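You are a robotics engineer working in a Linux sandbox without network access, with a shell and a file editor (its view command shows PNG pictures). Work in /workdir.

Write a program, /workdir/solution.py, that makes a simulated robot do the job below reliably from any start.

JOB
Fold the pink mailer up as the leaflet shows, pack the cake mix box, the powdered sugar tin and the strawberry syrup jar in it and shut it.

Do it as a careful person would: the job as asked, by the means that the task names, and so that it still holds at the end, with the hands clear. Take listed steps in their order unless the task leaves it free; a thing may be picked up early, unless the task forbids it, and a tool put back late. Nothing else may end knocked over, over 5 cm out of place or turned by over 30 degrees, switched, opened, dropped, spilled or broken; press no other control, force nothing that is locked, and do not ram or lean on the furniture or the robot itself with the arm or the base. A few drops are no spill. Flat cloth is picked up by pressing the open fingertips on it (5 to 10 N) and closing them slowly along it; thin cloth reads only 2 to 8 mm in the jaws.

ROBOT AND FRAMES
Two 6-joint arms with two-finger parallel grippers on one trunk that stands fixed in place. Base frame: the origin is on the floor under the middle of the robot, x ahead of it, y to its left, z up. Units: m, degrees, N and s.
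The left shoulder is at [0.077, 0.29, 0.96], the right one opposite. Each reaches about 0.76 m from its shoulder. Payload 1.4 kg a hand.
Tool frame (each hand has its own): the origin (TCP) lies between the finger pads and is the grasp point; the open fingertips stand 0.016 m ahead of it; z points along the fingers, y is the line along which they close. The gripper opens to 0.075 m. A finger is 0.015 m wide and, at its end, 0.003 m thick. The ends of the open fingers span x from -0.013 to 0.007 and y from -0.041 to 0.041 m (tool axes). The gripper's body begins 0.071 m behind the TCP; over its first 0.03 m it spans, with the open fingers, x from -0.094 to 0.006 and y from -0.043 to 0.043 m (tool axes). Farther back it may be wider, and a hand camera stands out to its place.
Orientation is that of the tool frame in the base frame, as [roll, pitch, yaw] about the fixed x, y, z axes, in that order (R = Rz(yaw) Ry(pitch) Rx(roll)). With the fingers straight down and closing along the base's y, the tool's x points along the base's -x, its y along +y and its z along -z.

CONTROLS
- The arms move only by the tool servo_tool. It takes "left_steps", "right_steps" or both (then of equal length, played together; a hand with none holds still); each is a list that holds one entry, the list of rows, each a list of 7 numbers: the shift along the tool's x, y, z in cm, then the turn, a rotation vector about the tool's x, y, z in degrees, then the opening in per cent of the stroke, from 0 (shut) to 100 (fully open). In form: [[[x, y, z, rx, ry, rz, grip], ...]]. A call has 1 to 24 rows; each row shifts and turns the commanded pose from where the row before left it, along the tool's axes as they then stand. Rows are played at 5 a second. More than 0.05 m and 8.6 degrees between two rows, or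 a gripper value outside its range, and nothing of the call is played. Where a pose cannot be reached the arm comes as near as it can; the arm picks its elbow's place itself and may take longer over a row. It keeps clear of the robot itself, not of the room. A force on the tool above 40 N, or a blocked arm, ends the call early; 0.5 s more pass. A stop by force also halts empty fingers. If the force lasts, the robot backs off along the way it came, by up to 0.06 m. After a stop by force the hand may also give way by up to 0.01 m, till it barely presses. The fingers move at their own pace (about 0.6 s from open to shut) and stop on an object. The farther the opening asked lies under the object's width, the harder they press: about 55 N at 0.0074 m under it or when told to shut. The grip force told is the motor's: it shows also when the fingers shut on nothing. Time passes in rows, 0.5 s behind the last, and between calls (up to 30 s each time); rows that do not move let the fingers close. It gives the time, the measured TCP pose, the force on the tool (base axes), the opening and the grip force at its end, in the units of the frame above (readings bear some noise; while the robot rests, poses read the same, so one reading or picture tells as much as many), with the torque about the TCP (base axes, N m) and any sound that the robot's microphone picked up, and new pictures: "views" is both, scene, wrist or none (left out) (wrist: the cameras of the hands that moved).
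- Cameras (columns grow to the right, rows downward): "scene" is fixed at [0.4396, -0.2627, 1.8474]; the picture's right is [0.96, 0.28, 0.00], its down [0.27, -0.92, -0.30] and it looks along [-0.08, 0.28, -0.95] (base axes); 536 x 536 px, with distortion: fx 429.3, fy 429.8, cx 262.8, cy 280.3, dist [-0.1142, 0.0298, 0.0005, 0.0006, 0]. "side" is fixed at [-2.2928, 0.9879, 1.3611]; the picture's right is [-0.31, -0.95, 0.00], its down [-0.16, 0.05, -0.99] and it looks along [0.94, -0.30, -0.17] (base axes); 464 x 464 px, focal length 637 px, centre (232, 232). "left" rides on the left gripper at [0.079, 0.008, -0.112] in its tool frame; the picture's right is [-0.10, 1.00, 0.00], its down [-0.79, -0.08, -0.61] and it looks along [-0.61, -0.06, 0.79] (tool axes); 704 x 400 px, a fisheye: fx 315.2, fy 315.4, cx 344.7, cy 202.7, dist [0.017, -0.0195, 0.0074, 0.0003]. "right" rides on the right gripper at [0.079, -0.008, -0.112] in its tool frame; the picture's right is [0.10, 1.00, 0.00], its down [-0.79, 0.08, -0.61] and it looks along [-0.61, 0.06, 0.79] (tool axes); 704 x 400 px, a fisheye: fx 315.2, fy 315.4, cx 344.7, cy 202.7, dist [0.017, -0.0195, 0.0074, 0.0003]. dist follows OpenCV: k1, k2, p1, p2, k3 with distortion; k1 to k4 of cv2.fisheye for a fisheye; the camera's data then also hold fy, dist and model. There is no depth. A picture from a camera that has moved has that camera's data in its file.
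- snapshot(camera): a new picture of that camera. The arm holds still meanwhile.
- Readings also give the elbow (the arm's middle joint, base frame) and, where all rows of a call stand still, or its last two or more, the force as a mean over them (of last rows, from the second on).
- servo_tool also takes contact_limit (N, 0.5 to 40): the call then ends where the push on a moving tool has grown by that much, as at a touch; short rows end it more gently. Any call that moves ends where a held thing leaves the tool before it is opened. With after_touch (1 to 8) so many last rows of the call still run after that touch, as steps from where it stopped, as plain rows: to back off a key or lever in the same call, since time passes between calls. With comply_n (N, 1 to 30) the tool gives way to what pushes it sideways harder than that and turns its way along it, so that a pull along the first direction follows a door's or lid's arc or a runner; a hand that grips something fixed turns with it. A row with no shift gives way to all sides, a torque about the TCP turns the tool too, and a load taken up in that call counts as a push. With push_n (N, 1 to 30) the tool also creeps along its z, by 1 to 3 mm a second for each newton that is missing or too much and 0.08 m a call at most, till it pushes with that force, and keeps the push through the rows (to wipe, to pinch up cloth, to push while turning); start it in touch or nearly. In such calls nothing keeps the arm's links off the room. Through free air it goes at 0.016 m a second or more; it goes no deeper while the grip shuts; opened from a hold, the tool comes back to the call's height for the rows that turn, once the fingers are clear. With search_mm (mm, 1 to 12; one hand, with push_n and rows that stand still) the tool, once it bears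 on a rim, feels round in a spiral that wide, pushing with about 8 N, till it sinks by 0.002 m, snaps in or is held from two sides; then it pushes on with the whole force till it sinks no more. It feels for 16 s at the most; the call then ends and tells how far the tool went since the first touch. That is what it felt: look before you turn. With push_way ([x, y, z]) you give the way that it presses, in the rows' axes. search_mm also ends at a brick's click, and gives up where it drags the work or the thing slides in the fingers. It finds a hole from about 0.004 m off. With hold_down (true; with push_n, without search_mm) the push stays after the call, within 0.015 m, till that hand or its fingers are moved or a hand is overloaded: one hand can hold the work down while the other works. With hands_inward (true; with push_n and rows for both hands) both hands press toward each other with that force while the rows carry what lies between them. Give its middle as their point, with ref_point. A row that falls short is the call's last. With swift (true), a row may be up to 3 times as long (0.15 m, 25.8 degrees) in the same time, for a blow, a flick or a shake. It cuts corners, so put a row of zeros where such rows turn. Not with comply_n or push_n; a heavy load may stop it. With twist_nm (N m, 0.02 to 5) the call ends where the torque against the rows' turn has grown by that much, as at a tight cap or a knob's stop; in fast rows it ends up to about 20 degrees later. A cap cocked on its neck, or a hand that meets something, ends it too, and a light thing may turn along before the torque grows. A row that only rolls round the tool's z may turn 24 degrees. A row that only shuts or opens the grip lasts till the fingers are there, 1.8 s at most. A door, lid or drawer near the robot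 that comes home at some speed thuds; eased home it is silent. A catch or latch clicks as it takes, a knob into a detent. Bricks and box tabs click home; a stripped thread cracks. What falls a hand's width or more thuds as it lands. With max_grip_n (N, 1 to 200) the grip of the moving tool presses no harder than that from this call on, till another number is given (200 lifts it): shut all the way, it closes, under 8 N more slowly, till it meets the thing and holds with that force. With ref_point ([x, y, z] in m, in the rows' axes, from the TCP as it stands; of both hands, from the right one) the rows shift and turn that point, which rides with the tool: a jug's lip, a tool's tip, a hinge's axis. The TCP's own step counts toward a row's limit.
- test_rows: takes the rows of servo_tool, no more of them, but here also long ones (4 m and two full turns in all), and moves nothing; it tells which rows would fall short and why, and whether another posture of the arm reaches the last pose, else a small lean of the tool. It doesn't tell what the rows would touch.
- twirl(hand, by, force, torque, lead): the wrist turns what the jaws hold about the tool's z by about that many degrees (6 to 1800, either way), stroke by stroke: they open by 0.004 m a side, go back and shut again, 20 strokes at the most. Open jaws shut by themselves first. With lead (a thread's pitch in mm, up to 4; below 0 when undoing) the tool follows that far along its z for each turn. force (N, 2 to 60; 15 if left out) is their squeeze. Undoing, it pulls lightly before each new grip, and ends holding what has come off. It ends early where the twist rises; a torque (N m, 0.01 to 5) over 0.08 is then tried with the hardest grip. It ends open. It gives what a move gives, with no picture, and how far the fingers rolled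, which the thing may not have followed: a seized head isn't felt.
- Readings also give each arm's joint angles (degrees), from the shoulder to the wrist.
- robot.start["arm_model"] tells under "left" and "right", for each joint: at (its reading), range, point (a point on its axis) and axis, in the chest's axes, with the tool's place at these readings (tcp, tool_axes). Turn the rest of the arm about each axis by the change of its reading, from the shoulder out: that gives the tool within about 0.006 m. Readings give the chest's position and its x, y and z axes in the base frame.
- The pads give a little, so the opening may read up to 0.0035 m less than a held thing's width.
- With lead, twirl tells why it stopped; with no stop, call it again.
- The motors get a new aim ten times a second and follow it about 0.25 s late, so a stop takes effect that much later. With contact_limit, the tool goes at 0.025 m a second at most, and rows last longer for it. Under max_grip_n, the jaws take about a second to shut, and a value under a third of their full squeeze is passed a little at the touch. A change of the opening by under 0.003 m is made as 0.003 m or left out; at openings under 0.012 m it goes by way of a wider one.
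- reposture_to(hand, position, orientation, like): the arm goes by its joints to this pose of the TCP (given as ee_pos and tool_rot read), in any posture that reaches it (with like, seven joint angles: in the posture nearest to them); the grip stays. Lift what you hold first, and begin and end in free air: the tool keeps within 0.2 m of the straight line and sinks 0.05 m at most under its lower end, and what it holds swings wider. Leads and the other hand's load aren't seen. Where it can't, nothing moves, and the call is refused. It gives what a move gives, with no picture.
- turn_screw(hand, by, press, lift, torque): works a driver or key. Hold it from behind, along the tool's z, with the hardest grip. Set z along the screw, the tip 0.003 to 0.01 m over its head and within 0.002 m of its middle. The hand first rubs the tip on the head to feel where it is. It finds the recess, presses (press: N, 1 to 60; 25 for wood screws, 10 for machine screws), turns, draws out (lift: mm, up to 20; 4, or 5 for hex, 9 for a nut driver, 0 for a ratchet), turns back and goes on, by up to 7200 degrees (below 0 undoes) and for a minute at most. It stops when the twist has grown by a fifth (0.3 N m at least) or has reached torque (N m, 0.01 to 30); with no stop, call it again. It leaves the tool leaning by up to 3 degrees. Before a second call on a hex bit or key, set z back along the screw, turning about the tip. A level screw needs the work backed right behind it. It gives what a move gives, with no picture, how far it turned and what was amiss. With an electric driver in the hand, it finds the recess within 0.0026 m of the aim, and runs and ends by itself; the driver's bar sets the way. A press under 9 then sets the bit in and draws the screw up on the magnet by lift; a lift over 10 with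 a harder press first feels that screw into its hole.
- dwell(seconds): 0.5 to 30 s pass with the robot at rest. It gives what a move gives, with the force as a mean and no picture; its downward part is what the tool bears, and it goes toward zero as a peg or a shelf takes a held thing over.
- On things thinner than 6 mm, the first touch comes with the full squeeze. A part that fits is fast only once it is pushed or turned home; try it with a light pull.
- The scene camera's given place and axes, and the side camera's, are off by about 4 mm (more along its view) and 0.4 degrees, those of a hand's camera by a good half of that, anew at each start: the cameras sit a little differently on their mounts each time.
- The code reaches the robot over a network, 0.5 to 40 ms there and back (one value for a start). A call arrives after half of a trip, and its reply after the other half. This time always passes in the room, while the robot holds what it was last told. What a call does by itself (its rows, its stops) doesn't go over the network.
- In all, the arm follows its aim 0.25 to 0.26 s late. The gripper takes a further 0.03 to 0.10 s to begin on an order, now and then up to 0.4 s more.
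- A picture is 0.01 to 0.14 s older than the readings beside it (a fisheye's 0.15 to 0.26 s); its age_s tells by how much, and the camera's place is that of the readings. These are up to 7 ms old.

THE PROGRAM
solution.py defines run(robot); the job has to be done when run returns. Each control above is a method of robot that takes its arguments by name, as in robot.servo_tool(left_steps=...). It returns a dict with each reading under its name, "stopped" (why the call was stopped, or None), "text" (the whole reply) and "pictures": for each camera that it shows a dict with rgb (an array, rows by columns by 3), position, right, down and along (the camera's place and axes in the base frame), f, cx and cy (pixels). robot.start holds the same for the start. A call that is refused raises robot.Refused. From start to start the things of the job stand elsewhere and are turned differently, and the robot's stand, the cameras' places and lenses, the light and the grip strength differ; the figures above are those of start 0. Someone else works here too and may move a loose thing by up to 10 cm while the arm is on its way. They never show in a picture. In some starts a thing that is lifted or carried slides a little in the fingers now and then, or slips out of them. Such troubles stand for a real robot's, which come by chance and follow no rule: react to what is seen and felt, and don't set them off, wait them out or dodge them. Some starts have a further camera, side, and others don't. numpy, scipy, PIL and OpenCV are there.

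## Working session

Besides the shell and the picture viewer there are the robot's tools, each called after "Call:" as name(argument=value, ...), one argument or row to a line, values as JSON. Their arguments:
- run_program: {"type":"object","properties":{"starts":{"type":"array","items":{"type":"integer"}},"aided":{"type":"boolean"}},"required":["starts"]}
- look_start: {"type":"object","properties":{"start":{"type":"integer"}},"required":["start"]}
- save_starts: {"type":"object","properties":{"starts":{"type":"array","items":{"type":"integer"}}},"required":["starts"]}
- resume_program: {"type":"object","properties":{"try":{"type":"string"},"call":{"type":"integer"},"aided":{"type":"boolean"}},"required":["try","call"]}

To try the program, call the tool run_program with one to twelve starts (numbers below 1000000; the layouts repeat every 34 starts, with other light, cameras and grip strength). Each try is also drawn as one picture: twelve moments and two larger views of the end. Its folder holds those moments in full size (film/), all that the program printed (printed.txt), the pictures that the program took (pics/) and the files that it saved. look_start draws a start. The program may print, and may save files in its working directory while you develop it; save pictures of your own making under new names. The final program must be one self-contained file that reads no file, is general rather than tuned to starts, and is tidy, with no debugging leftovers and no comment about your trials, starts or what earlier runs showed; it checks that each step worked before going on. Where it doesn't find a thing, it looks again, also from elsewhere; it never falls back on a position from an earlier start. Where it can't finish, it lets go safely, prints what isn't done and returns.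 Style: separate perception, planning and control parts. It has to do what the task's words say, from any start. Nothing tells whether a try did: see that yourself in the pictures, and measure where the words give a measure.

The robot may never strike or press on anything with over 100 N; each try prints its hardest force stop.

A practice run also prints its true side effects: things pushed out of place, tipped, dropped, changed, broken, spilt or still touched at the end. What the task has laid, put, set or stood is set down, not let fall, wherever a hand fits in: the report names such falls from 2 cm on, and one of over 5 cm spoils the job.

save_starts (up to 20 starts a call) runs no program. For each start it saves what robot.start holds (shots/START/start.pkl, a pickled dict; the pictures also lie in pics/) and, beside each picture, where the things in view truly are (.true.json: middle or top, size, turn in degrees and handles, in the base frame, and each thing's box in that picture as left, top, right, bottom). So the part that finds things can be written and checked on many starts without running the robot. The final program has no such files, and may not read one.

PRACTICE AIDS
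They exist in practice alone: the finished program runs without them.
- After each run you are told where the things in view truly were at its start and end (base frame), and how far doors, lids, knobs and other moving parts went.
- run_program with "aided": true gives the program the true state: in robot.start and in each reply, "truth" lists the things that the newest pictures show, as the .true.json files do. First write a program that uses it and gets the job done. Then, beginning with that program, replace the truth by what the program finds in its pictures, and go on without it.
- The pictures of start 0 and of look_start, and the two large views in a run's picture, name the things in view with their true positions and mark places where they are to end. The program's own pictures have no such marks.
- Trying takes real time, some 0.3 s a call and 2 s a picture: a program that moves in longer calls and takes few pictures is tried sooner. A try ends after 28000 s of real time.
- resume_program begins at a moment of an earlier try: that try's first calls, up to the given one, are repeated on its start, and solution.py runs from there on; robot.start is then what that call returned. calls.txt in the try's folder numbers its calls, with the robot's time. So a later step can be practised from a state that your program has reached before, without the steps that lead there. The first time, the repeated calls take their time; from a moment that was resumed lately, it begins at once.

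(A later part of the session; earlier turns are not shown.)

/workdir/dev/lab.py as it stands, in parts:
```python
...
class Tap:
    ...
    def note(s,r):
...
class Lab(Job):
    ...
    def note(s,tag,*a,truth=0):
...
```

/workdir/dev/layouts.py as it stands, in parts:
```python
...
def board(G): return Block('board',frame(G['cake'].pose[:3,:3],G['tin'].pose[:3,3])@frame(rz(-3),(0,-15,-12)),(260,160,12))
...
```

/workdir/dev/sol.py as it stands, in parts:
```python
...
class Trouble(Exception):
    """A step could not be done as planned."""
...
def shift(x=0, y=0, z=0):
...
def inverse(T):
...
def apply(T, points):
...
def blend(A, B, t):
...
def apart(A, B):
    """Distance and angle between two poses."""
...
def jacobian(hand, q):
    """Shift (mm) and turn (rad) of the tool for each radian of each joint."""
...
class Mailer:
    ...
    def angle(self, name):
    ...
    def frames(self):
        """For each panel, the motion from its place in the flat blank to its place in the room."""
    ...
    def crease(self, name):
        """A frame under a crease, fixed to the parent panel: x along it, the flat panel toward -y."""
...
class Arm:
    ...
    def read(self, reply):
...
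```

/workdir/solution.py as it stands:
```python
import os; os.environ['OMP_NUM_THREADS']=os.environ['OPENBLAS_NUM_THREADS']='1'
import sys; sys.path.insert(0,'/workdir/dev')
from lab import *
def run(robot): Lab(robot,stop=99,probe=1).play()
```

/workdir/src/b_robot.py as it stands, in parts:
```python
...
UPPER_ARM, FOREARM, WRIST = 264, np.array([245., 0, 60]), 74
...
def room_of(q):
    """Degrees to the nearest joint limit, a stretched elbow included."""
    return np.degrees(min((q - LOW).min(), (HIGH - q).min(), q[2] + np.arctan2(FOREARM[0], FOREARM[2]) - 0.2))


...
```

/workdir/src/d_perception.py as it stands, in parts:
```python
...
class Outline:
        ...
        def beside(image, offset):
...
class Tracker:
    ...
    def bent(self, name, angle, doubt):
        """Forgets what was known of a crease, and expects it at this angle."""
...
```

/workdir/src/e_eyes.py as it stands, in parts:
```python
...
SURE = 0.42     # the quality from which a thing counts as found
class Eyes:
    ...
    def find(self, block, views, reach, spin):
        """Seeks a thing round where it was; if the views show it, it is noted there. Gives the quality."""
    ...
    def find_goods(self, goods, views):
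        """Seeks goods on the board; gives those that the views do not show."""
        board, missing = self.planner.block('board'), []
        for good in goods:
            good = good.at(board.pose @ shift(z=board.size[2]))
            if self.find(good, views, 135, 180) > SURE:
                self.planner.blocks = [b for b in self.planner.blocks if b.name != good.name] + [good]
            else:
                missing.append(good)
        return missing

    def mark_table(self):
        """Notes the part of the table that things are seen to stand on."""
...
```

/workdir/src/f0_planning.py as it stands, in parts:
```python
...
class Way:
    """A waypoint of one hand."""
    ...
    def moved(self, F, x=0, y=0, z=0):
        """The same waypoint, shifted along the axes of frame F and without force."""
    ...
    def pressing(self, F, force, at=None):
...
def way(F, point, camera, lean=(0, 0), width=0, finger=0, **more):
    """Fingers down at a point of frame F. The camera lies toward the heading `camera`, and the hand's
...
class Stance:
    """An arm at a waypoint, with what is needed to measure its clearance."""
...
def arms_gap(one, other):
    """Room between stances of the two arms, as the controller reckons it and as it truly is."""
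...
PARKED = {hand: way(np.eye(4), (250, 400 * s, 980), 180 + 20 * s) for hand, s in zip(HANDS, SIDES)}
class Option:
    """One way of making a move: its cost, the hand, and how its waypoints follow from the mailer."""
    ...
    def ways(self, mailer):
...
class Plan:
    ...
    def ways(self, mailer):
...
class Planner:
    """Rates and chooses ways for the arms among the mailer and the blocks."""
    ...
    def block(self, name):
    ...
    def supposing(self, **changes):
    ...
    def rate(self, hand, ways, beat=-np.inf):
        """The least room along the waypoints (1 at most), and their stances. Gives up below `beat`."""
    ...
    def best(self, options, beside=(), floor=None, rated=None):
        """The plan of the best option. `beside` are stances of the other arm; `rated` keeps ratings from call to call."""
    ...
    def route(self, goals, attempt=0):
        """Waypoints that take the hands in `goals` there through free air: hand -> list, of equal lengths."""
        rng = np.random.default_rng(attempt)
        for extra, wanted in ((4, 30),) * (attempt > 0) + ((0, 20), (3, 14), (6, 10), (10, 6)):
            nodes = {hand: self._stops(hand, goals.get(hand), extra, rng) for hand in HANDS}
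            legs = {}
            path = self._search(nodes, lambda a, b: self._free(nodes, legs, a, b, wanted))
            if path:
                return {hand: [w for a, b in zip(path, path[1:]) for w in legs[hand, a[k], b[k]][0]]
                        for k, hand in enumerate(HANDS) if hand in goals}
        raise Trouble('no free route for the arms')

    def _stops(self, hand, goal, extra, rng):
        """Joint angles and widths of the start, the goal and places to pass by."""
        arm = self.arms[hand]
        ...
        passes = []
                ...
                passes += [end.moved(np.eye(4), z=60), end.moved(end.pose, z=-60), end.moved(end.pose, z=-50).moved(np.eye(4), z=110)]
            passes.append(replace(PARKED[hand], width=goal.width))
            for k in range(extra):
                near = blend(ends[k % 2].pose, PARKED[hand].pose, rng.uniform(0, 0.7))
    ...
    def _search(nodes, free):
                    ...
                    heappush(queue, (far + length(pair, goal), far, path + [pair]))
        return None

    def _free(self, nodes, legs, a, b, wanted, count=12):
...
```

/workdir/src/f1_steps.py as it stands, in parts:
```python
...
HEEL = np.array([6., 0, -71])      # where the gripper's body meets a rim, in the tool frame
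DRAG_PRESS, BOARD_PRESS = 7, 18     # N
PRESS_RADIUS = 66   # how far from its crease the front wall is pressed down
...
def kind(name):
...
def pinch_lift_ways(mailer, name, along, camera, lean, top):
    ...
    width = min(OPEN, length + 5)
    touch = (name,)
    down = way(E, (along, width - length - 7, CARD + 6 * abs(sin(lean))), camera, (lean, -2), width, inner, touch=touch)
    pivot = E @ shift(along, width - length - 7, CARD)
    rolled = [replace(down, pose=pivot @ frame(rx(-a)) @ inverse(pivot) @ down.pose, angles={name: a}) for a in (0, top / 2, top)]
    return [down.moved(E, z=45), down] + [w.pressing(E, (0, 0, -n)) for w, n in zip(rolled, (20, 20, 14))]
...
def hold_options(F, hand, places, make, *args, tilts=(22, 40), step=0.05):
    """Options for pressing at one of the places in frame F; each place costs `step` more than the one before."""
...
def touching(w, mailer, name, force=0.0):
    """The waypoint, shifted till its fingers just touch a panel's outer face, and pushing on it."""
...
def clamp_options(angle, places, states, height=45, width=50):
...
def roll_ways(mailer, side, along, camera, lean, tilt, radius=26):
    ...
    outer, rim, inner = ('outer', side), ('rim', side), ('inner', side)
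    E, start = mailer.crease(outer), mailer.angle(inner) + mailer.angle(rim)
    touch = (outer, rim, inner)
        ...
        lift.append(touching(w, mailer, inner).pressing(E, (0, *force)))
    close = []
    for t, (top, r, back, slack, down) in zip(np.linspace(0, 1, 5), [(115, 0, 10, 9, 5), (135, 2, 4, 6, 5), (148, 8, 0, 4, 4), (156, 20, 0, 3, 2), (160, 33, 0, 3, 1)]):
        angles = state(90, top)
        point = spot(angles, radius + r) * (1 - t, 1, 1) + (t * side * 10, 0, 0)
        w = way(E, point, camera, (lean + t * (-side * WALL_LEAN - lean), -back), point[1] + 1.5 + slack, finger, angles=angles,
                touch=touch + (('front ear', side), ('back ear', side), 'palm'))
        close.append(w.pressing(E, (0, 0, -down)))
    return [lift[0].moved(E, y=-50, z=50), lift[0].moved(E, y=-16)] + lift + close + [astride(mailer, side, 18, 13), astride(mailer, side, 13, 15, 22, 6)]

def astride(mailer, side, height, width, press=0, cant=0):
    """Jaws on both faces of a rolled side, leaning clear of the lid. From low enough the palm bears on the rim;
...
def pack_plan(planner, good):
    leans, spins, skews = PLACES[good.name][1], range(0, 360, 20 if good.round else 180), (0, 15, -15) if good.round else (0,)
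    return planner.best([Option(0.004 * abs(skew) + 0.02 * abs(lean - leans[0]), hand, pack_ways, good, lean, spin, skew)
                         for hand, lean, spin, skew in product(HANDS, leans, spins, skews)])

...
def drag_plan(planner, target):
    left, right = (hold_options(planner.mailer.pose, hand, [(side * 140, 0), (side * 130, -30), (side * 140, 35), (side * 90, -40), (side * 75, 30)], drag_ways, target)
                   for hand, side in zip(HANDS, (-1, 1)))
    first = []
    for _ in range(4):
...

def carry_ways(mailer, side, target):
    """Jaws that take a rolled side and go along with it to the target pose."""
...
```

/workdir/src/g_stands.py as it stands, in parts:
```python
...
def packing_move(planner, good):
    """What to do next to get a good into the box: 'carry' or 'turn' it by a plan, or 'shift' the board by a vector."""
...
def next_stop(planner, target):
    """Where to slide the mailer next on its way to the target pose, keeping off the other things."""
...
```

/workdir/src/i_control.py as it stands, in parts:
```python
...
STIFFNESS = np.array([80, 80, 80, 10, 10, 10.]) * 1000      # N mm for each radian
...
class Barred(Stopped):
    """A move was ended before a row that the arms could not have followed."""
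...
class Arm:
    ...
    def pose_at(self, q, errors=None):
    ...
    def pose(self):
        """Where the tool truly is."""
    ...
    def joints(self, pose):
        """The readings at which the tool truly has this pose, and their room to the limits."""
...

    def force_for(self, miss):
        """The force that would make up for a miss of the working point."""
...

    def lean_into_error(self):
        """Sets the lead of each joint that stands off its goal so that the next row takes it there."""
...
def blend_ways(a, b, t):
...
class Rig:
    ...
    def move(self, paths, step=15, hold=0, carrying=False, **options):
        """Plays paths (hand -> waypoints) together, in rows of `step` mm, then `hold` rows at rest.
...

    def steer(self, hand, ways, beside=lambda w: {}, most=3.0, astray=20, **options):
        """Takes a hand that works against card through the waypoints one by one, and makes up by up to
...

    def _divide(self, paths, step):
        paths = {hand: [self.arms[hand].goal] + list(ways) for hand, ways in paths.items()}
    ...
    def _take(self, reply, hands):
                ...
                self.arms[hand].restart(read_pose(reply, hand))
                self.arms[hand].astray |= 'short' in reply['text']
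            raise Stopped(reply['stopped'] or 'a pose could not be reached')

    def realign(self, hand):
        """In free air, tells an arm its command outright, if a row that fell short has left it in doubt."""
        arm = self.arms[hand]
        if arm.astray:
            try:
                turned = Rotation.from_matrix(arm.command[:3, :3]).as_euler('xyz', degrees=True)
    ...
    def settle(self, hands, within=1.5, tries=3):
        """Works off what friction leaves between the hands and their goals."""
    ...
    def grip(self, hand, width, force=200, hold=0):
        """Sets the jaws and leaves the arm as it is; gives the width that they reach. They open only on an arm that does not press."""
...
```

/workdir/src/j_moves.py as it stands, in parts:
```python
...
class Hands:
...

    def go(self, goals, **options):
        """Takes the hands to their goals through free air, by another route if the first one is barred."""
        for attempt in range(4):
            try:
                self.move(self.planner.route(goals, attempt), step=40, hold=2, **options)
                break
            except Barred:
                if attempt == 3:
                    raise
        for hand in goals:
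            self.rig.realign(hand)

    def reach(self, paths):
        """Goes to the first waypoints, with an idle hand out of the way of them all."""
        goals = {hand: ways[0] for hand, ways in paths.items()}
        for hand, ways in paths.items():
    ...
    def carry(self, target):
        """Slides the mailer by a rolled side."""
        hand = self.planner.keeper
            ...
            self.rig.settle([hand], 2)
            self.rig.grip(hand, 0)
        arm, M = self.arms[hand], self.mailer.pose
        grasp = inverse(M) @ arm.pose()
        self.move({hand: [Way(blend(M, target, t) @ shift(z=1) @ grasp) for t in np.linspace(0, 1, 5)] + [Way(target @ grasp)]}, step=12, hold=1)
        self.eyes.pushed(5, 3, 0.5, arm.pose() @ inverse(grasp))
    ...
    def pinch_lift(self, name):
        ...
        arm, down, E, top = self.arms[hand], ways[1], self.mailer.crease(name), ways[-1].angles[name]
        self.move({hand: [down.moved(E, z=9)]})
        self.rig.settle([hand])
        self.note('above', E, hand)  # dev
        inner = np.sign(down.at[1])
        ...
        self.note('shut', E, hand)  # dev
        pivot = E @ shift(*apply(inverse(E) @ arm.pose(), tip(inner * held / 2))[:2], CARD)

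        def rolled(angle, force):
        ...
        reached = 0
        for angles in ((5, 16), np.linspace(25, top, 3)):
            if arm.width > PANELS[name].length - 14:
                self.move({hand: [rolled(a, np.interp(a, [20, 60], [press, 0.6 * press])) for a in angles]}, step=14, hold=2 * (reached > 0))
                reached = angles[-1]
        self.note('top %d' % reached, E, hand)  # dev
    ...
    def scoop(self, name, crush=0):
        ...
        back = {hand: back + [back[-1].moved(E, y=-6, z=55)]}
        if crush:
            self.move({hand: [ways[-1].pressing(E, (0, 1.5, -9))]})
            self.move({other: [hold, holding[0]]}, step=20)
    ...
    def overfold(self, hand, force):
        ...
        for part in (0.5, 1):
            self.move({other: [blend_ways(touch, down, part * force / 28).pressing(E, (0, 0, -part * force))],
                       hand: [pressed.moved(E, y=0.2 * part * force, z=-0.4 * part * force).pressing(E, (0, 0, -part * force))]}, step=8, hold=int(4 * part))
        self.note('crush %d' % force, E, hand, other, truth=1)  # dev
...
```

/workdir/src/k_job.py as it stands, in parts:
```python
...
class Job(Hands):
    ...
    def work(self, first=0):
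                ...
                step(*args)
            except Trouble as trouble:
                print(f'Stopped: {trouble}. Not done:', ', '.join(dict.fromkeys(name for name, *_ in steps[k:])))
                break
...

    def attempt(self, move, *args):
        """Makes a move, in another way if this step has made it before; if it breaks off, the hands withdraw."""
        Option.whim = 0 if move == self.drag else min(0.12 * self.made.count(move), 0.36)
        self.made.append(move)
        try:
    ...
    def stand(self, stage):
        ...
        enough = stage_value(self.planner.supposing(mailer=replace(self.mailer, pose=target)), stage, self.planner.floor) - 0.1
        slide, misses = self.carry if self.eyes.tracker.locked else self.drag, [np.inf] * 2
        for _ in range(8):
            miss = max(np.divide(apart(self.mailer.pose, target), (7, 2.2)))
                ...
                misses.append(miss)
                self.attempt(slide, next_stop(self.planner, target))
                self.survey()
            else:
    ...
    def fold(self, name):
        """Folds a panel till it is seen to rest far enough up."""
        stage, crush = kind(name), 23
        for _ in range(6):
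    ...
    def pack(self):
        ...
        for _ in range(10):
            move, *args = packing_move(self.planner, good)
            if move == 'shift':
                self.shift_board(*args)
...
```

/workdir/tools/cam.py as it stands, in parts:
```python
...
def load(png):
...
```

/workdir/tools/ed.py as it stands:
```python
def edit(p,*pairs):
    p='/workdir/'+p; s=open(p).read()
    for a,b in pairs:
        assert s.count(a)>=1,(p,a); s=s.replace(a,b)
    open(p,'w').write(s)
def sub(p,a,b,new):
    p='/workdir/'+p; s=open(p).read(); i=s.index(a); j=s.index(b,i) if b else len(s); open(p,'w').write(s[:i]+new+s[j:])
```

```bash
cd /workdir; cat > /tmp/e1.py <<'EOF'
from ed import *
# --- control
sub('src/i_control.py','    def force_for(self, miss):','    def lean_into_error','''    def give(self):
        """By how many mm the working point sinks for each newton."""
        J = jacobian(self.hand, self.q)
        rise = J[2] + np.cross(J[3:].T, self.goal.pose[:3, :3] @ self.goal.at)[:, 2]
        return rise / STIFFNESS @ rise

''')
sub('src/i_control.py','    def steer(self','    def _divide','''    def steer(self, hand, ways, beside, most=3.5, **options):
        """Takes a hand that works against card through the waypoints one by one, and makes up by up to
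        `most` N for the height that it misses. `beside` gives the other hand's path for each waypoint."""
        arm, extra = self.arms[hand], 0.0
        for w in ways:
            self.move({hand: [replace(w, force=w.force + (0, 0, extra))], **beside(w)}, **options)
            miss = arm.miss()
            if miss[2] < -14 or np.linalg.norm(miss) > 28:
                raise Trouble('a hand is caught on something')
            extra = np.clip(extra + 0.6 * miss[2] / arm.give(), -most, most)
            self.trace(hand, [extra])  # dev

''')
edit('src/i_control.py',("                self.arms[hand].astray |= 'short' in reply['text']\n","                self.arms[hand].astray |= 'left the tool' not in (reply['stopped'] or '')\n"),
('''        """In free air, tells an arm its command outright, if a row that fell short has left it in doubt."""
        arm = self.arms[hand]
        if arm.astray:
''','''        """In free air, tells an arm its command outright, if a stop has left it in doubt or the arm is far off its goal."""
        arm = self.arms[hand]
        if arm.astray or max(np.divide(apart(arm.pose(), arm.goal.pose), (11, 4))) > 1:
            print('REALIGN', hand, arm.astray, apart(arm.pose(), arm.goal.pose))  # dev
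'''))
# --- eyes
sub('src/e_eyes.py',"        for good in goods:\n            good = good.at","        return missing",'''        for good in goods:
            sought = good.at(board.pose @ shift(z=board.size[2]))
            if self.find(sought, views, 135, 180) <= SURE:
                missing.append(good)
            elif good.name in [block.name for block in self.planner.blocks]:
                self.planner.block(good.name).pose = sought.pose
            else:
                self.planner.blocks.append(sought)
''')
# --- roll
sub('src/f1_steps.py',"    E, start = mailer.crease(outer), mailer.angle(inner)","    close = []",'''    E, first, start = mailer.crease(outer), mailer.angle(outer), mailer.angle(inner) + mailer.angle(rim)
    touch = (outer, rim, inner)
    finger = -1 if camera == 0 else 1

    def state(wall, top):
        share = max(np.interp(top - min(start, 20), [0, 24, 100, 170], [0, 12, 80, 85]), mailer.angle(rim))
        return {outer: max(wall, first), rim: share, inner: top - share}

    def spot(angles, r):
        return apply(inverse(E) @ mailer.bent(angles).frames()[inner], (side * (188 + r), side * along, 0))

    def lifting(wall, top, overlap, width):
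        angles = state(wall, top)
        edge, slope = spot(angles, 71), max(angles[outer] + top, 90 - tilt)
        overlap = min(overlap, (edge[2] - 6) / sin(slope))
        point = edge + overlap * np.array([0, cos(slope), -sin(slope)]) - (4 - width / 10) * np.array([0, sin(slope), cos(slope)])
        w = way(E, point, camera, (lean, -tilt), width, finger, angles=angles, touch=touch)
        return w.pressing(E, np.array([0, 1.4, 1.3 * cos(wall + 20)]) * (wall > 0))

    def pushing(wall, top, r, back, width, force):
        angles = state(wall, top)
        w = way(E, spot(angles, r), camera, (lean, -back), width, finger, angles=angles, touch=touch)
        return touching(w, mailer, inner).pressing(E, (0, *force))

    if first + start < 100:
        lift = [lifting(wall, start + more, overlap, width)
                for wall, more, overlap, width in [(0, 0, 20, 0), (5, 14, 20, 0), (15, 27, 24, 0), (35, 27, 28, 10), (55, 26, 30, 30)]]
        lift += [pushing(72, start + 21, 38, 24, 52, (1.3, 0)), pushing(86, start + 18, radius, 20, 56, (1.8, -1)),
                 pushing(90, start + 35, radius, 18, 58, (2.8, -3))]
        lift = [lift[0].moved(E, y=-50, z=50), lift[0].moved(E, y=-16)] + lift
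    else:
        lift = [pushing(first + part * (90 - first), start + more, radius, 20, 56, force)
                for part, more, force in [(0, 0, (0, 0)), (0.4, 4, (0.9, -0.6)), (0.8, 9, (1.6, -1.3)), (1, 13, (2.4, -2.2))]]
        lift = [lift[0].moved(E, y=-25, z=55), lift[0].moved(E, y=-10, z=10)] + lift
    top = lift[-1].angles[rim] + lift[-1].angles[inner]
    lift += [pushing(90, *more) for more in [(75, radius, 15, 56, (1.8, -3.8)), (95, radius, 14, 48, (1.4, -4)), (103, radius, 14, 37, (1.2, -4.5))]
             if more[0] > top + 5]
''')
edit('src/f1_steps.py',("for t, (top, r, back, slack, down) in zip(np.linspace(0, 1, 5), [(115, 0, 10, 9, 5), (135, 2, 4, 6, 5), (148, 8, 0, 4, 4), (156, 20, 0, 3, 2), (160, 33, 0, 3, 1)]):",
"for t, (top, r, back, force) in zip(np.linspace(0, 1, 5), [(115, 0, 10, (1, -5)), (135, 2, 4, (0.6, -5)), (148, 8, 0, (0.3, -4)),\n                                                               (156, 20, 0, (0, -2)), (160, 33, 0, (0, -1))]):"),
("point[1] + 1.5 + slack, finger","point[1] + 4.5, finger"),("close.append(w.pressing(E, (0, 0, -down)))","close.append(w.pressing(E, (0, *force)))"),
("    return [lift[0].moved(E, y=-50, z=50), lift[0].moved(E, y=-16)] + lift + close +","    return lift + close +"))
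# --- pinch
edit('src/f1_steps.py',('''    touch = (name,)
    down = way(E, (along, width - length - 7, CARD + 6 * abs(sin(lean))), camera, (lean, -2), width, inner, touch=touch)
    pivot = E @ shift(along, width - length - 7, CARD)
''','''    pivot = E @ shift(along, width - length - (3.5 if name == 'front' else 7), CARD)
    down = way(pivot, (0, 0, 6 * abs(sin(lean))), camera, (lean, -2), width, inner, touch=(name,))
'''))
sub('src/j_moves.py',"        self.move({hand: [down.moved(E, z=9)]})\n        self.rig.settle([hand])\n        self.note('above', E, hand)","        pivot = E @ shift(*apply",'''        inner, length = np.sign(down.at[1]), PANELS[name].length
        for again in (True, False):
            self.move({hand: [down.moved(E, z=9)]})
            self.rig.settle([hand])
            self.move({hand: [down, down.pressing(E, (0, 0, -0.6 * press), tip(8 * inner)),
                              down.pressing(E, (0, bias, -press), tip(inner * down.width / 3))]}, step=6)
            held = self.rig.grip(hand, 0, squeeze)
            self.note('shut', E, hand)  # dev
            if not again or not length - 22 < held < length - 9:
                break
            self.rig.grip(hand, held + 4)
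            self.move({hand: [arm.goal.moved(E, z=9)]})
            down = down.moved(E, y=length - 4 - held)
''')
edit('src/j_moves.py',('''        for angles in ((5, 16), np.linspace(25, top, 3)):
            if arm.width > PANELS[name].length - 14:
                self.move({hand: [rolled(a, np.interp(a, [20, 60], [press, 0.6 * press])) for a in angles]}, step=14, hold=2 * (reached > 0))
''','''        for angles in ((5, 16), (27,), ((top + 27) / 2, top)):
            if arm.width > length - 14:
                self.move({hand: [rolled(a, np.interp(a, [20, 60], [press, 0.6 * press])) for a in angles]}, step=14, hold=2 * (top in angles))
'''))
# --- scoop
edit('src/j_moves.py',('''        if crush:
            self.move({hand: [ways[-1].pressing(E, (0, 1.5, -9))]})''','''        if np.linalg.norm(self.arms[hand].miss()) > 28:
            raise Trouble('a hand is caught on something')
        if crush:
            self.move({hand: [ways[-1].pressing(E, (0, 1.5, -9))]})'''),
('''            self.move({other: [blend_ways(touch, down, part * force / 28).pressing(E, (0, 0, -part * force))],
                       hand: [pressed.moved(E, y=0.2 * part * force, z=-0.4 * part * force).pressing(E, (0, 0, -part * force))]}, step=8, hold=int(4 * part))''',
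'''            push = part * force * np.array([0, 0.2, -1])
            self.move({other: [blend_ways(touch, down, part * force / 28).pressing(E, push)],
                       hand: [pressed.moved(E, y=0.2 * part * force, z=-0.4 * part * force).pressing(E, push)]}, step=8, hold=int(4 * part))'''))
edit('src/k_job.py',("stage, crush = kind(name), 23","stage, crush = kind(name), 22"))
# --- routes
sub('src/j_moves.py',"    def go(self, goals","    def reach(",'''    def go(self, goals, **options):
        """Takes the hands to their goals through free air. If a route is barred or there is none,
        another one is sought, for which an idle hand may be parked."""
        idle = {hand: PARKED[hand] for hand in HANDS if hand != self.planner.keeper and not self.arms[hand].holding}
        for attempt in range(5):
            route = self.planner.route({**idle, **goals} if attempt % 2 else goals, attempt)
            try:
                if route:
                    self.move(route, step=40, hold=2, **options)
                    return [self.rig.realign(hand) for hand in route]
            except Barred:
                pass
        raise Barred('no free route for the arms')

''')
edit('src/j_moves.py',("""                    return [self.rig.realign(hand) for hand in route]
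            except Barred:
                pass
        raise Barred('no free route for the arms')
""","""                    break
            except Barred:
                pass
        else:
            raise Barred('no free route for the arms')
        for hand in route:
            self.rig.realign(hand)
"""))
edit('src/f0_planning.py',("        raise Trouble('no free route for the arms')\n","        return None\n"),
('''there through free air: hand -> list, of equal lengths."""''','''there through free air: hand -> list, of equal lengths; or None."""'''))
# --- drag and carry
edit('src/f1_steps.py',("DRAG_PRESS, BOARD_PRESS = 7, 18","DRAG_PRESS, BOARD_PRESS = 9, 18"),
('''    left, right = (hold_options(planner.mailer.pose, hand, [(side * 140, 0), (side * 130, -30), (side * 140, 35), (side * 90, -40), (side * 75, 30)], drag_ways, target)
                   for hand, side in zip(HANDS, (-1, 1)))
''','''    places = [(140, 0), (130, -30), (140, 35), (90, -40), (75, 30), (80, 110), (70, 200)]
    left, right = (hold_options(planner.mailer.pose, hand, [(side * x, y) for x, y in places], drag_ways, target) for hand, side in zip(HANDS, (-1, 1)))
'''))
sub('src/f1_steps.py',"def carry_ways(",None,'''def side_ways(mailer, side):
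    down = astride(mailer, side, 30, 30)
    return [down.moved(down.pose, z=-75), down]


def carry_ways(mailer, target, make, *args):
    """Jaws that take a wall in the way that `make` gives, and go along with it to the target pose."""
    over, down = make(mailer, *args)
    motions = [blend(mailer.pose, target, t) @ inverse(mailer.pose) for t in np.linspace(0, 1, 4)]
    return [over, down] + [replace(down, pose=m @ down.pose, carry=m) for m in motions] + [replace(over, pose=motions[-1] @ over.pose, carry=motions[-1])]


def carry_plan(planner, target):
    """Slides the mailer by a rolled side or, while there is none, by the front wall if that stands."""
    mailer = planner.mailer
    grasps = [Option(0, HANDS[side > 0], side_ways, side) for side in SIDES if mailer.angle(('outer', side)) > 70]
    if not grasps and mailer.angle('front') > 60:
        grasps = clamp_options(mailer.angle('front'), (0, 35, -35, 65, -65), [], width=40)
    return planner.best([Option(o.cost, o.hand, carry_ways, target, o.make, *o.args) for o in grasps])
''')
edit('src/j_moves.py',('''"""Slides the mailer by a rolled side."""''','''"""Slides the mailer by a wall."""'''),
('''            self.rig.grip(hand, 0)
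        arm, M = self.arms[hand], self.mailer.pose
''','''            if self.rig.grip(hand, 0) < 1.2:
                raise Trouble('the jaws missed the wall')
        arm, M = self.arms[hand], self.mailer.pose
'''),("@ shift(z=1) @ grasp","@ shift(z=2) @ grasp"))
edit('src/k_job.py',("        slide, misses = self.carry if self.eyes.tracker.locked else self.drag, [np.inf] * 2\n","        misses = [np.inf] * 2\n"),
("                self.attempt(slide, next_stop(self.planner, target))\n",'''                stop = next_stop(self.planner, target)
                by_wall = self.eyes.tracker.locked or (self.made.count(self.carry) < 3 and carry_plan(self.planner.supposing(floor=0.15), stop).options)
                self.attempt(self.carry if by_wall else self.drag, stop)
'''))
EOF
PYTHONPATH=tools python3 /tmp/e1.py && grep -n "Barred" src/*.py | head -20; ls runs/083_start12/st_* | tail -3; tail -12 runs/083_start12/log.txt
```

```text
src/i_control.py:16:class Barred(Stopped):
src/i_control.py:168:                raise Barred(str(refusal)) from refusal
src/i_control.py:176:            raise Barred('a pose is out of reach')
src/j_moves.py:27:            except Barred:
src/j_moves.py:30:            raise Barred('no free route for the arms')
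src/j_moves.py:57:        except Barred:
src/j_moves.py:354:            except Barred:
src/k_job.py:46:            self.shunned += [place_of(self.mailer.pose)] * isinstance(trouble, Barred)
runs/083_start12/st_901.9.pkl
runs/083_start12/st_910.5.pkl
runs/083_start12/st_918.7.pkl
   find tin 142r 0.72 (470,-173,-20) d(-21,-7)
 -868  packL tin 1.00 (271,89,23) cam-142 lean(-30,-24) || (32,32,14) cam-90 lean(0,-38)
A move broke off: no free route for the arms
   find tin 143r 0.72 (471,-172,-20) d(-20,-6)
 -871  packL tin 1.00 (270,90,23) cam-142 lean(-30,-24) || (32,32,14) cam-90 lean(0,-38)
A move broke off: no free route for the arms
   find tin 144r 0.72 (471,-173,-20) d(-20,-7)
 -874  packL tin 1.00 (271,90,23) cam-142 lean(-30,-24) || (32,32,14) cam-90 lean(0,-38)
A move broke off: no free route for the arms
   find tin 145r 0.71 (471,-173,-20) d(-20,-7)
Stopped: the tin could not be packed. Not done: packing the goods, folding a wing, shutting the lid, putting the board back
END t=929 M(389,97,-87.8) r.ou=90 r.frea=90 r.ri=80 fr=89 r.baea=90 ba=89 r.in=100 l.ou=90 l.frea=90 l.ri=88 l.baea=90 l.in=92
```

```bash
cd /workdir; grep -n "== 11" -A42 runs/083_start12/log.txt | cut -c1-170; grep -h "find tin\|find jar\|find cake" runs/083_*/log.txt | awk '{print $2,substr($3,4),$NF}' | tr '\n' ';' | cut -c1-2500
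```

```text
201:== 11 pack[] t=807 call 808 cpu 120
202-   find board 129r 0.58 (467,-193,-20) d(-24,-11)
203-   find cake 129r 0.60 (535,-221,-13) d(-36,-11)
204-   find tin 129r 0.62 (463,-175,-20) d(-28,-9)
205-   find jar 129r 0.82 (380,-173,-20) d(-23,-6)
206-   find jar 130l 0.91 (392,-176,-20) d(-11,-9)
207- -816  packR jar 1.00 (271,9,38) cam-142 lean(-16,-13) || (37,-25,29) cam-90 lean(0,-21)
208-   find jar 131r 0.88 (380,-166,-20) d(-23,1)
209-     taken  R e(2,1,-1) F(-2,1,4) w41 | fr=89 ba=89
210-     put  R e(-2,-1,5) F(0,-2,4) w41 | 
211-   find jar 134r 0.90 (355,56,33) d(-14,-6)
212-== 12 pack[] t=840 call 843 cpu 123
213-   find tin 135r 0.72 (471,-174,-20) d(-20,-8)
214- -847  packL tin 1.00 (271,90,23) cam-142 lean(-30,-24) || (32,32,14) cam-90 lean(0,-38)
215-A move broke off: no free route for the arms
216-   find tin 136r 0.71 (471,-173,-20) d(-20,-7)
217- -850  packL tin 1.00 (271,90,23) cam-142 lean(-30,-24) || (32,32,14) cam-90 lean(0,-38)
218-A move broke off: no free route for the arms
219-   find tin 137r 0.72 (472,-174,-20) d(-19,-8)
220- -853  packL tin 1.00 (272,91,23) cam-142 lean(-30,-24) || (32,32,14) cam-90 lean(0,-38)
221-A move broke off: no free route for the arms
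222-   find tin 138r 0.72 (472,-173,-20) d(-19,-7)
223- -856  packL tin 1.00 (270,90,23) cam-142 lean(-30,-24) || (32,32,14) cam-90 lean(0,-38)
224-A move broke off: no free route for the arms
225-   find tin 139r 0.72 (471,-173,-20) d(-20,-7)
226- -859  packL tin 1.00 (271,90,23) cam-142 lean(-30,-24) || (32,32,14) cam-90 lean(0,-38)
227-A move broke off: no free route for the arms
228-   find tin 140r 0.71 (471,-173,-20) d(-20,-7)
229- -862  packL tin 1.00 (271,90,23) cam-142 lean(-30,-24) || (32,32,14) cam-90 lean(0,-38)
230-A move broke off: no free route for the arms
231-   find tin 141r 0.72 (472,-175,-20) d(-19,-9)
232- -865  packL tin 1.00 (273,90,23) cam-142 lean(-30,-24) || (32,32,14) cam-90 lean(0,-38)
233-A move broke off: no free route for the arms
234-   find tin 142r 0.72 (470,-173,-20) d(-21,-7)
235- -868  packL tin 1.00 (271,89,23) cam-142 lean(-30,-24) || (32,32,14) cam-90 lean(0,-38)
236-A move broke off: no free route for the arms
237-   find tin 143r 0.72 (471,-172,-20) d(-20,-6)
238- -871  packL tin 1.00 (270,90,23) cam-142 lean(-30,-24) || (32,32,14) cam-90 lean(0,-38)
239-A move broke off: no free route for the arms
240-   find tin 144r 0.72 (471,-173,-20) d(-20,-7)
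241- -874  packL tin 1.00 (271,90,23) cam-142 lean(-30,-24) || (32,32,14) cam-90 lean(0,-38)
242-A move broke off: no free route for the arms
243-   find tin 145r 0.71 (471,-173,-20) d(-20,-7)
cake r d(-8,14);tin r d(-13,12);jar r d(-12,7);cake r d(-1,20);tin r d(-4,17);jar r d(-10,9);cake l d(15,8);tin l d(10,9);jar l d(4,9);cake r d(-24,8);tin r d(-1,18);jar r d(-3,15);cake r d(-20,-2);tin r d(-14,1);jar r d(-13,-2);cake r d(-20,-3);tin r d(-15,-1);jar r d(-13,-2);cake l d(-10,-12);tin l d(-9,-10);jar l d(-10,-11);cake r d(-36,-11);tin r d(-28,-9);jar r d(-23,-6);jar l d(-11,-9);jar r d(-23,1);jar r d(-14,-6);tin r d(-20,-8);tin r d(-20,-7);tin r d(-19,-8);tin r d(-19,-7);tin r d(-20,-7);tin r d(-20,-7);tin r d(-19,-9);tin r d(-21,-7);tin r d(-20,-6);tin r d(-20,-7);tin r d(-20,-7);cake r d(-18,4);tin r d(-13,-3);jar r d(-17,0);cake r d(-19,4);tin r d(-14,-4);jar r d(-17,1);cake r d(-17,-4);tin r d(-14,-4);jar r d(-14,-2);cake r d(-11,14);tin r d(-16,11);jar r d(-20,7);cake r d(-5,16);tin r d(-11,14);jar r d(-16,10);cake r d(-18,19);tin r d(-3,14);jar r d(-4,4);cake r d(-28,18);tin r d(-7,11);jar r d(-10,-7);cake r d(-3,12);cake r d(-2,16);cake r d(-1,8);cake r d(0,9);cake r d(-4,6);tin r d(-4,13);tin r d(-3,11);jar r d(-6,10);tin r d(-1,12);tin r d(-2,13);cake r d(-7,-12);tin r d(-10,-11);jar r d(-14,-13);cake r d(-13,-16);tin r d(-17,-16);jar r d(-23,-18);cake r d(-11,-18);tin r d(-15,-18);jar r d(-21,-20);cake r d(-12,-12);tin r d(-16,-13);jar r d(-24,-14);cake r d(-9,-15);cake r d(-14,-22);cake r d(-6,-10);cake r d(-9,-13);cake r d(0,-8);tin r d(-17,-12);tin r d(-17,-14);tin r d(-2,-7);jar r d(-23,-17);jar r d(-17,-15);jar r d(-15,-14);jar r d(-13,-6);cake r d(-39,-5);tin r d(-11,-2);jar r d(-14,-5);cake r d(-30,-4);tin r d(-4,-1);jar r d(-10,-5);cake r d(-8,6);tin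 r d(-7,-8);jar r d(-6,-6);cake r d(-14,11);tin r d(-2,8);jar r d(-8,7);cake r d(-14,15);tin r d(-1,18);jar r d(-6,10);cake l d(0,4);tin l d(3,9);jar l d(2,7);cake r d(-19,0);tin r d(-21,-1);jar r d(-21,-3);cake r d(-16,1);tin r d(-14,4);jar r d(-18,-3);cake r d(-38,3);tin r d(-12,0);jar r d(-8,-1);cake r d(-33,0);tin r d(-17,-4);jar r d(-15,-16);cake r d(-15,-2);cake r d(-10,-1);cake r d(-12,-1);tin r d(-13,-4);tin r d(-12,-11);tin r d(-10,0);jar r d(-12,-5);jar r d(-15,-7);jar r d(-12,-3);jar l d(-12,0);jar r d(-11,0);cake r d(-11,-6);tin r d(-11,-9);jar r d(-9,-9);cake r d(-7,-4);tin r d(-7,-6);jar r d(-5,-7);cake r d(-54,-19);tin r d(-6,-8);jar r d(-5,-8);cake r d(-6,-3);tin r d(-6,0);jar r d(-18,-13);cake r d(-9,0);tin r d(-8,1);jar r d(-15,-9);cake l d(-3,0);tin l d(-4,-1);jar l d(-6,6);
```

```bash
cd /workdir; cat > dev/st.py <<'EOF'
from lab import *
def load_state(run,t=None):
    fs=sorted(glob.glob('/workdir/runs/%s*/st_*.pkl'%run),key=lambda f:float(f.split('st_')[-1][:-4]))
    f=fs[-1] if t is None else min(fs,key=lambda f:abs(float(f.split('st_')[-1][:-4])-t))
    arms,m,n,things,tracker,greys,count,pl,k,more=pickle.load(open(f,'rb'))
    p=Planner(arms); vars(p).update(pl); p.truth=m; p.tracker=tracker; return p
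EOF
cat > /tmp/t.py <<'EOF'
import sys; sys.path.insert(0,'/workdir/dev')
from st import *
p=load_state('083_start12',902)
tin=p.block('tin'); pl=pack_plan(p,tin); (h,w),=pl.ways(p.mailer).items(); print(h,pl.value)
for goals in ({h:w[0]},{**PARKED,h:w[0]}):
  for a in range(3):
    t=time.time(); r=p.route(goals,a); print(list(goals),a,r and len(r[h]),time.time()-t)
for hh in HANDS:
  print(hh, np.degrees(p.arms[hh].q), p.arms[hh].pose()[:3,3], np.degrees(p.arms[hh].joints(PARKED[hh].pose)[0]))
print(np.degrees(p.arms[h].joints(w[0].pose)[0]), w[0].pose[:3,3])
print(arms_gap(p.rate(h,w)[1],[Stance(p.arms['right'],PARKED['right'])]),arms_gap(p.rate(h,w)[1],[Stance(p.arms['right'],p.arms['right'].goal)]))
EOF
python3 /tmp/t.py
```

```text
left 1.0
['left'] 0 None 3.211496353149414
['left'] 1 None 4.719492197036743
['left'] 2 None 4.411019563674927
['left', 'right'] 0 None 9.065552234649658
['left', 'right'] 1 36 4.568690776824951
['left', 'right'] 2 None 11.886213302612305
left [-26.8   4.4  16.5  59.   -3.4  -0.7] [304.9 161.5 944.4] [28.5 -3.8 13.9 77.2 -2.6  6.4]
right [18.4  4.3 26.5 36.8 -3.4  3.9] [ 362.6 -207.7  898.4] [-24.1  -4.   12.7  78.1  -3.5  -2.2]
[-47.3  57.9 -34.5  25.9  -3.3   0.1] [ 459.  -159.8  835.6]
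14.313723298703358 -1.5771876719526399
```

```bash
cd /workdir; cat > /tmp/e1.py <<'EOF'
from ed import *
edit('src/f0_planning.py',('''            passes.append(replace(PARKED[hand], width=goal.width))
''','''                folded = np.r_[arm.joints(end.pose)[0][0], arm.joints(PARKED[hand].pose)[0][1:]]
                passes.append(Way(arm.pose_at(folded), end.width))
            passes.append(replace(PARKED[hand], width=goal.width))
'''))
edit('src/f1_steps.py',('''    return planner.best([Option(0.004 * abs(skew) + 0.02 * abs(lean - leans[0]), hand, pack_ways, good, lean, spin, skew)
''','''    across = {hand: max(-side * good.pose[1, 3], 0) / 1000 for hand, side in zip(HANDS, SIDES)}
    return planner.best([Option(0.004 * abs(skew) + 0.02 * abs(lean - leans[0]) + across[hand], hand, pack_ways, good, lean, spin, skew)
'''))
edit('src/k_job.py',('''            move, *args = packing_move(self.planner, good)
''','''            Option.whim = self.whim_for(self.transfer)
            move, *args = packing_move(self.planner, good)
'''),('''        Option.whim = 0 if move == self.drag else min(0.12 * self.made.count(move), 0.36)
''','''        Option.whim = self.whim_for(move)
'''),('''    def attempt(self, move, *args):''','''    def whim_for(self, move):
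        return 0 if move in (self.drag, self.carry) else min(0.12 * self.made.count(move), 0.36)

    def attempt(self, move, *args):'''))
EOF
PYTHONPATH=tools python3 /tmp/e1.py; grep -n "^SIDES" src/*.py; cat >> /tmp/t.py <<'EOF'
pl=p.best([Option(0,'left',pack_ways,tin,38,s,0) for s in range(0,360,20)]); (h,w),=pl.ways(p.mailer).items(); print(h,pl.value)
for goals in ({h:w[0]},{**PARKED,h:w[0]}):
  for a in range(2):
    t=time.time(); r=p.route(goals,a); print(list(goals),a,r and len(r[h]),time.time()-t)
EOF
python3 /tmp/t.py
```

```text
src/c_mailer.py:8:SIDES = (1, -1)
right 1.0
['right'] 0 12 0.023799419403076172
['right'] 1 12 0.0244903564453125
['right'] 2 12 0.02428603172302246
['left', 'right'] 0 12 0.04090309143066406
['left', 'right'] 1 12 0.08663105964660645
['left', 'right'] 2 12 0.06445431709289551
left [-26.8   4.4  16.5  59.   -3.4  -0.7] [304.9 161.5 944.4] [28.5 -3.8 13.9 77.2 -2.6  6.4]
right [18.4  4.3 26.5 36.8 -3.4  3.9] [ 362.6 -207.7  898.4] [-24.1  -4.   12.7  78.1  -3.5  -2.2]
[ 28.4  25.4  18.6  19.7 -34.4  53.6] [ 455.1 -164.5  835.6]
3.1249235713548975 -2.875580800832003
left 1.0
['left'] 0 None 4.025081634521484
['left'] 1 None 6.491797208786011
['left', 'right'] 0 36 4.140501976013184
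['left', 'right'] 1 36 7.511511564254761
```

```bash
cd /workdir; nproc; cat > /tmp/e1.py <<'EOF'
from ed import *
edit('src/b_robot.py',("q[2] + np.arctan2(FOREARM[0], FOREARM[2]) - 0.2))","0.55 * (q[2] + np.arctan2(FOREARM[0], FOREARM[2]) - 0.2)))"))
edit('src/k_job.py',('''            except Trouble as trouble:
                print(f'Stopped''','''            except Exception as trouble:
                print(traceback.format_exc()[-600:] if not isinstance(trouble, Trouble) else '', end='')  # dev
                print(f'Stopped'''))
EOF
PYTHONPATH=tools python3 /tmp/e1.py; export OMP_NUM_THREADS=1 OPENBLAS_NUM_THREADS=1; (for g in "6 9 13" "14 17 19" "23 24" "25 28 33"; do timeout 500 python3 tools/packs.py $g > "/tmp/pk_${g// /_}.txt" 2>&1 & done; wait); cat /tmp/pk_*.txt
```

```text
2
14 (386,169,-80)  bar(325,120,-80)x1 m-9 oh6 frr(365,120,-80)x1 box(380,95,-88)x1 |j Pr1.0 |t Pr1.0 |c Nr0.2 SHOVE(-34,-29)1.0 Fr0.5 Pr1.0 SHOVE(34,29)0.9 73s
17 (308,98,-67)  frt(345,90,-60)x1 bar=0.28 frr(345,120,-80)x1 box(380,95,-88)x1 |c Fr0.9 Pr0.5 |t Fr0.8 Pr1.0 |j SHOVE(-42,-15)0.9 Fr0.8 Pr1.0 SHOVE(42,15)0.8 69s
19 (376,181,-23)  inr(365,120,-60)x2 m9 bar=0.28 crk(370,120,-75)x1 box(380,125,-90)x1 |c Fr0.9 Pr0.9 |t Fr0.8 Pr1.0 |j SHOVE(-56,-21)0.9 Fr0.9 Pr1.0 SHOVE(56,21)0.8 52s
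23 (419,130,-23)  inr(365,120,-70)x2 m-9 bar=0.28 box(400,95,-90)x1 |c Fr0.9 Pr1.0 |t Pr0.9 |j SHOVE(-60,0)0.9 Fr0.8 Pr1.0 SHOVE(60,0)0.8 56s
24 (320,41,-39)  inr(325,60,-80)x2 frt(325,30,-60)x1 frr(325,90,-90)x1 box(380,35,-90)x1 |j Pr1.0 |t Pr1.0 |c SHOVE(-80,0)0.9 Fr0.5 Pr1.0 SHOVE(80,0)0.8 116s
25 (276,188,-11)  SHOVE(23,-39)0.8 inr(325,150,-90)x3 frt(325,60,-60)x2 m7 oh8 frr(325,150,-90)x2 m7 box(380,35,-90)x1 oh17 |j Pr1.0 |t Pr1.0 |c Nr0.7 Fr0.7 Pr1.0 SHOVE(-22,39)0.9 102s
28 (364,195,-72)  bar(325,150,-70)x1 m0 bar=0.28 frr(365,180,-80)x1 box(380,125,-90)x1 |j Pr1.0 |t Pr1.0 |c Nr0.6 Fr0.6 Pr0.9 76s
33 (324,165,-49)  inr(365,150,-70)x1 bar=0.28 box(380,95,-88)x1 |j Pr0.5 |t Pr0.9 |c SHOVE(-56,-21)0.9 Fr0.8 Pr1.0 SHOVE(56,21)0.8 29s
6 (278,197,-61)  inr(325,210,-90)x2 frt(325,150,-60)x2 m9 bar=0.28 frr(325,210,-90)x3 m10 box(380,95,-88)x1 |j Pr1.0 |t Pr1.0 |c Nr0.6 Fr0.6 Pr1.0 67s
9 (295,187,-71)  frt(325,120,-60)x1 bar=0.28 frr(325,210,-90)x1 m10 box(380,65,-90)x1 |c Fr0.6 Pl1.0 |t Fr0.8 Pr1.0 |j SHOVE(-34,29)0.8 Fl0.9 Pl1.0 SHOVE(34,-29)0.8 106s
13 (332,172,-31)  inr(325,210,-80)x2 m5 frt(325,210,-50)x1 m8 bar(325,180,-80)x1 m10 bar=0.28 frr(325,210,-90)x1 box(380,125,-90)x1 |c Nr0.4 Pr0.9 |t Pr1.0 |j Fr0.8 Pr0.9 45s
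```

```bash
cd /workdir; cat > tools/build.py <<'EOF'
import glob,sys
src='\n\n'.join(open(f).read() for f in sorted(glob.glob('/workdir/src/*.py')))
src=''.join(l for l in src.splitlines(True) if not l.rstrip().endswith('# dev'))
compile(src,'solution','exec')
open('/workdir/dev/sol.py','w').write(src)
if len(sys.argv)>1: open('/workdir/solution.py','w').write(src)
EOF
python3 tools/build.py; sed -n 1,40p src/a_geometry.py; python3 -m pyflakes dev/sol.py 2>&1 | head; tools/exp "stop=99,probe=1"
```

```text
"""Fold the pink mailer as its leaflet shows, pack the three goods in it and shut it.

Parts: geometry, models of robot and mailer, perception, planning, control, the steps of the job.
Lengths are in millimetres and angles in degrees, except for joint angles (radians).
"""
import re
from copy import copy
from dataclasses import dataclass, field, replace
from heapq import heappop, heappush
from itertools import product

import cv2
import numpy as np
from scipy.optimize import least_squares
from scipy.spatial import ConvexHull
from scipy.spatial.distance import cdist
from scipy.spatial.transform import Rotation


class Trouble(Exception):
    """A step could not be done as planned."""


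# ---------------------------------------------------------------------------------------------
# Geometry
# ---------------------------------------------------------------------------------------------

def cos(a):
    return np.cos(np.radians(a))


def sin(a):
    return np.sin(np.radians(a))


def wrap(a):
    return (a + 180) % 360 - 180


def rx(a):
python3.13: No module named pyflakes
```

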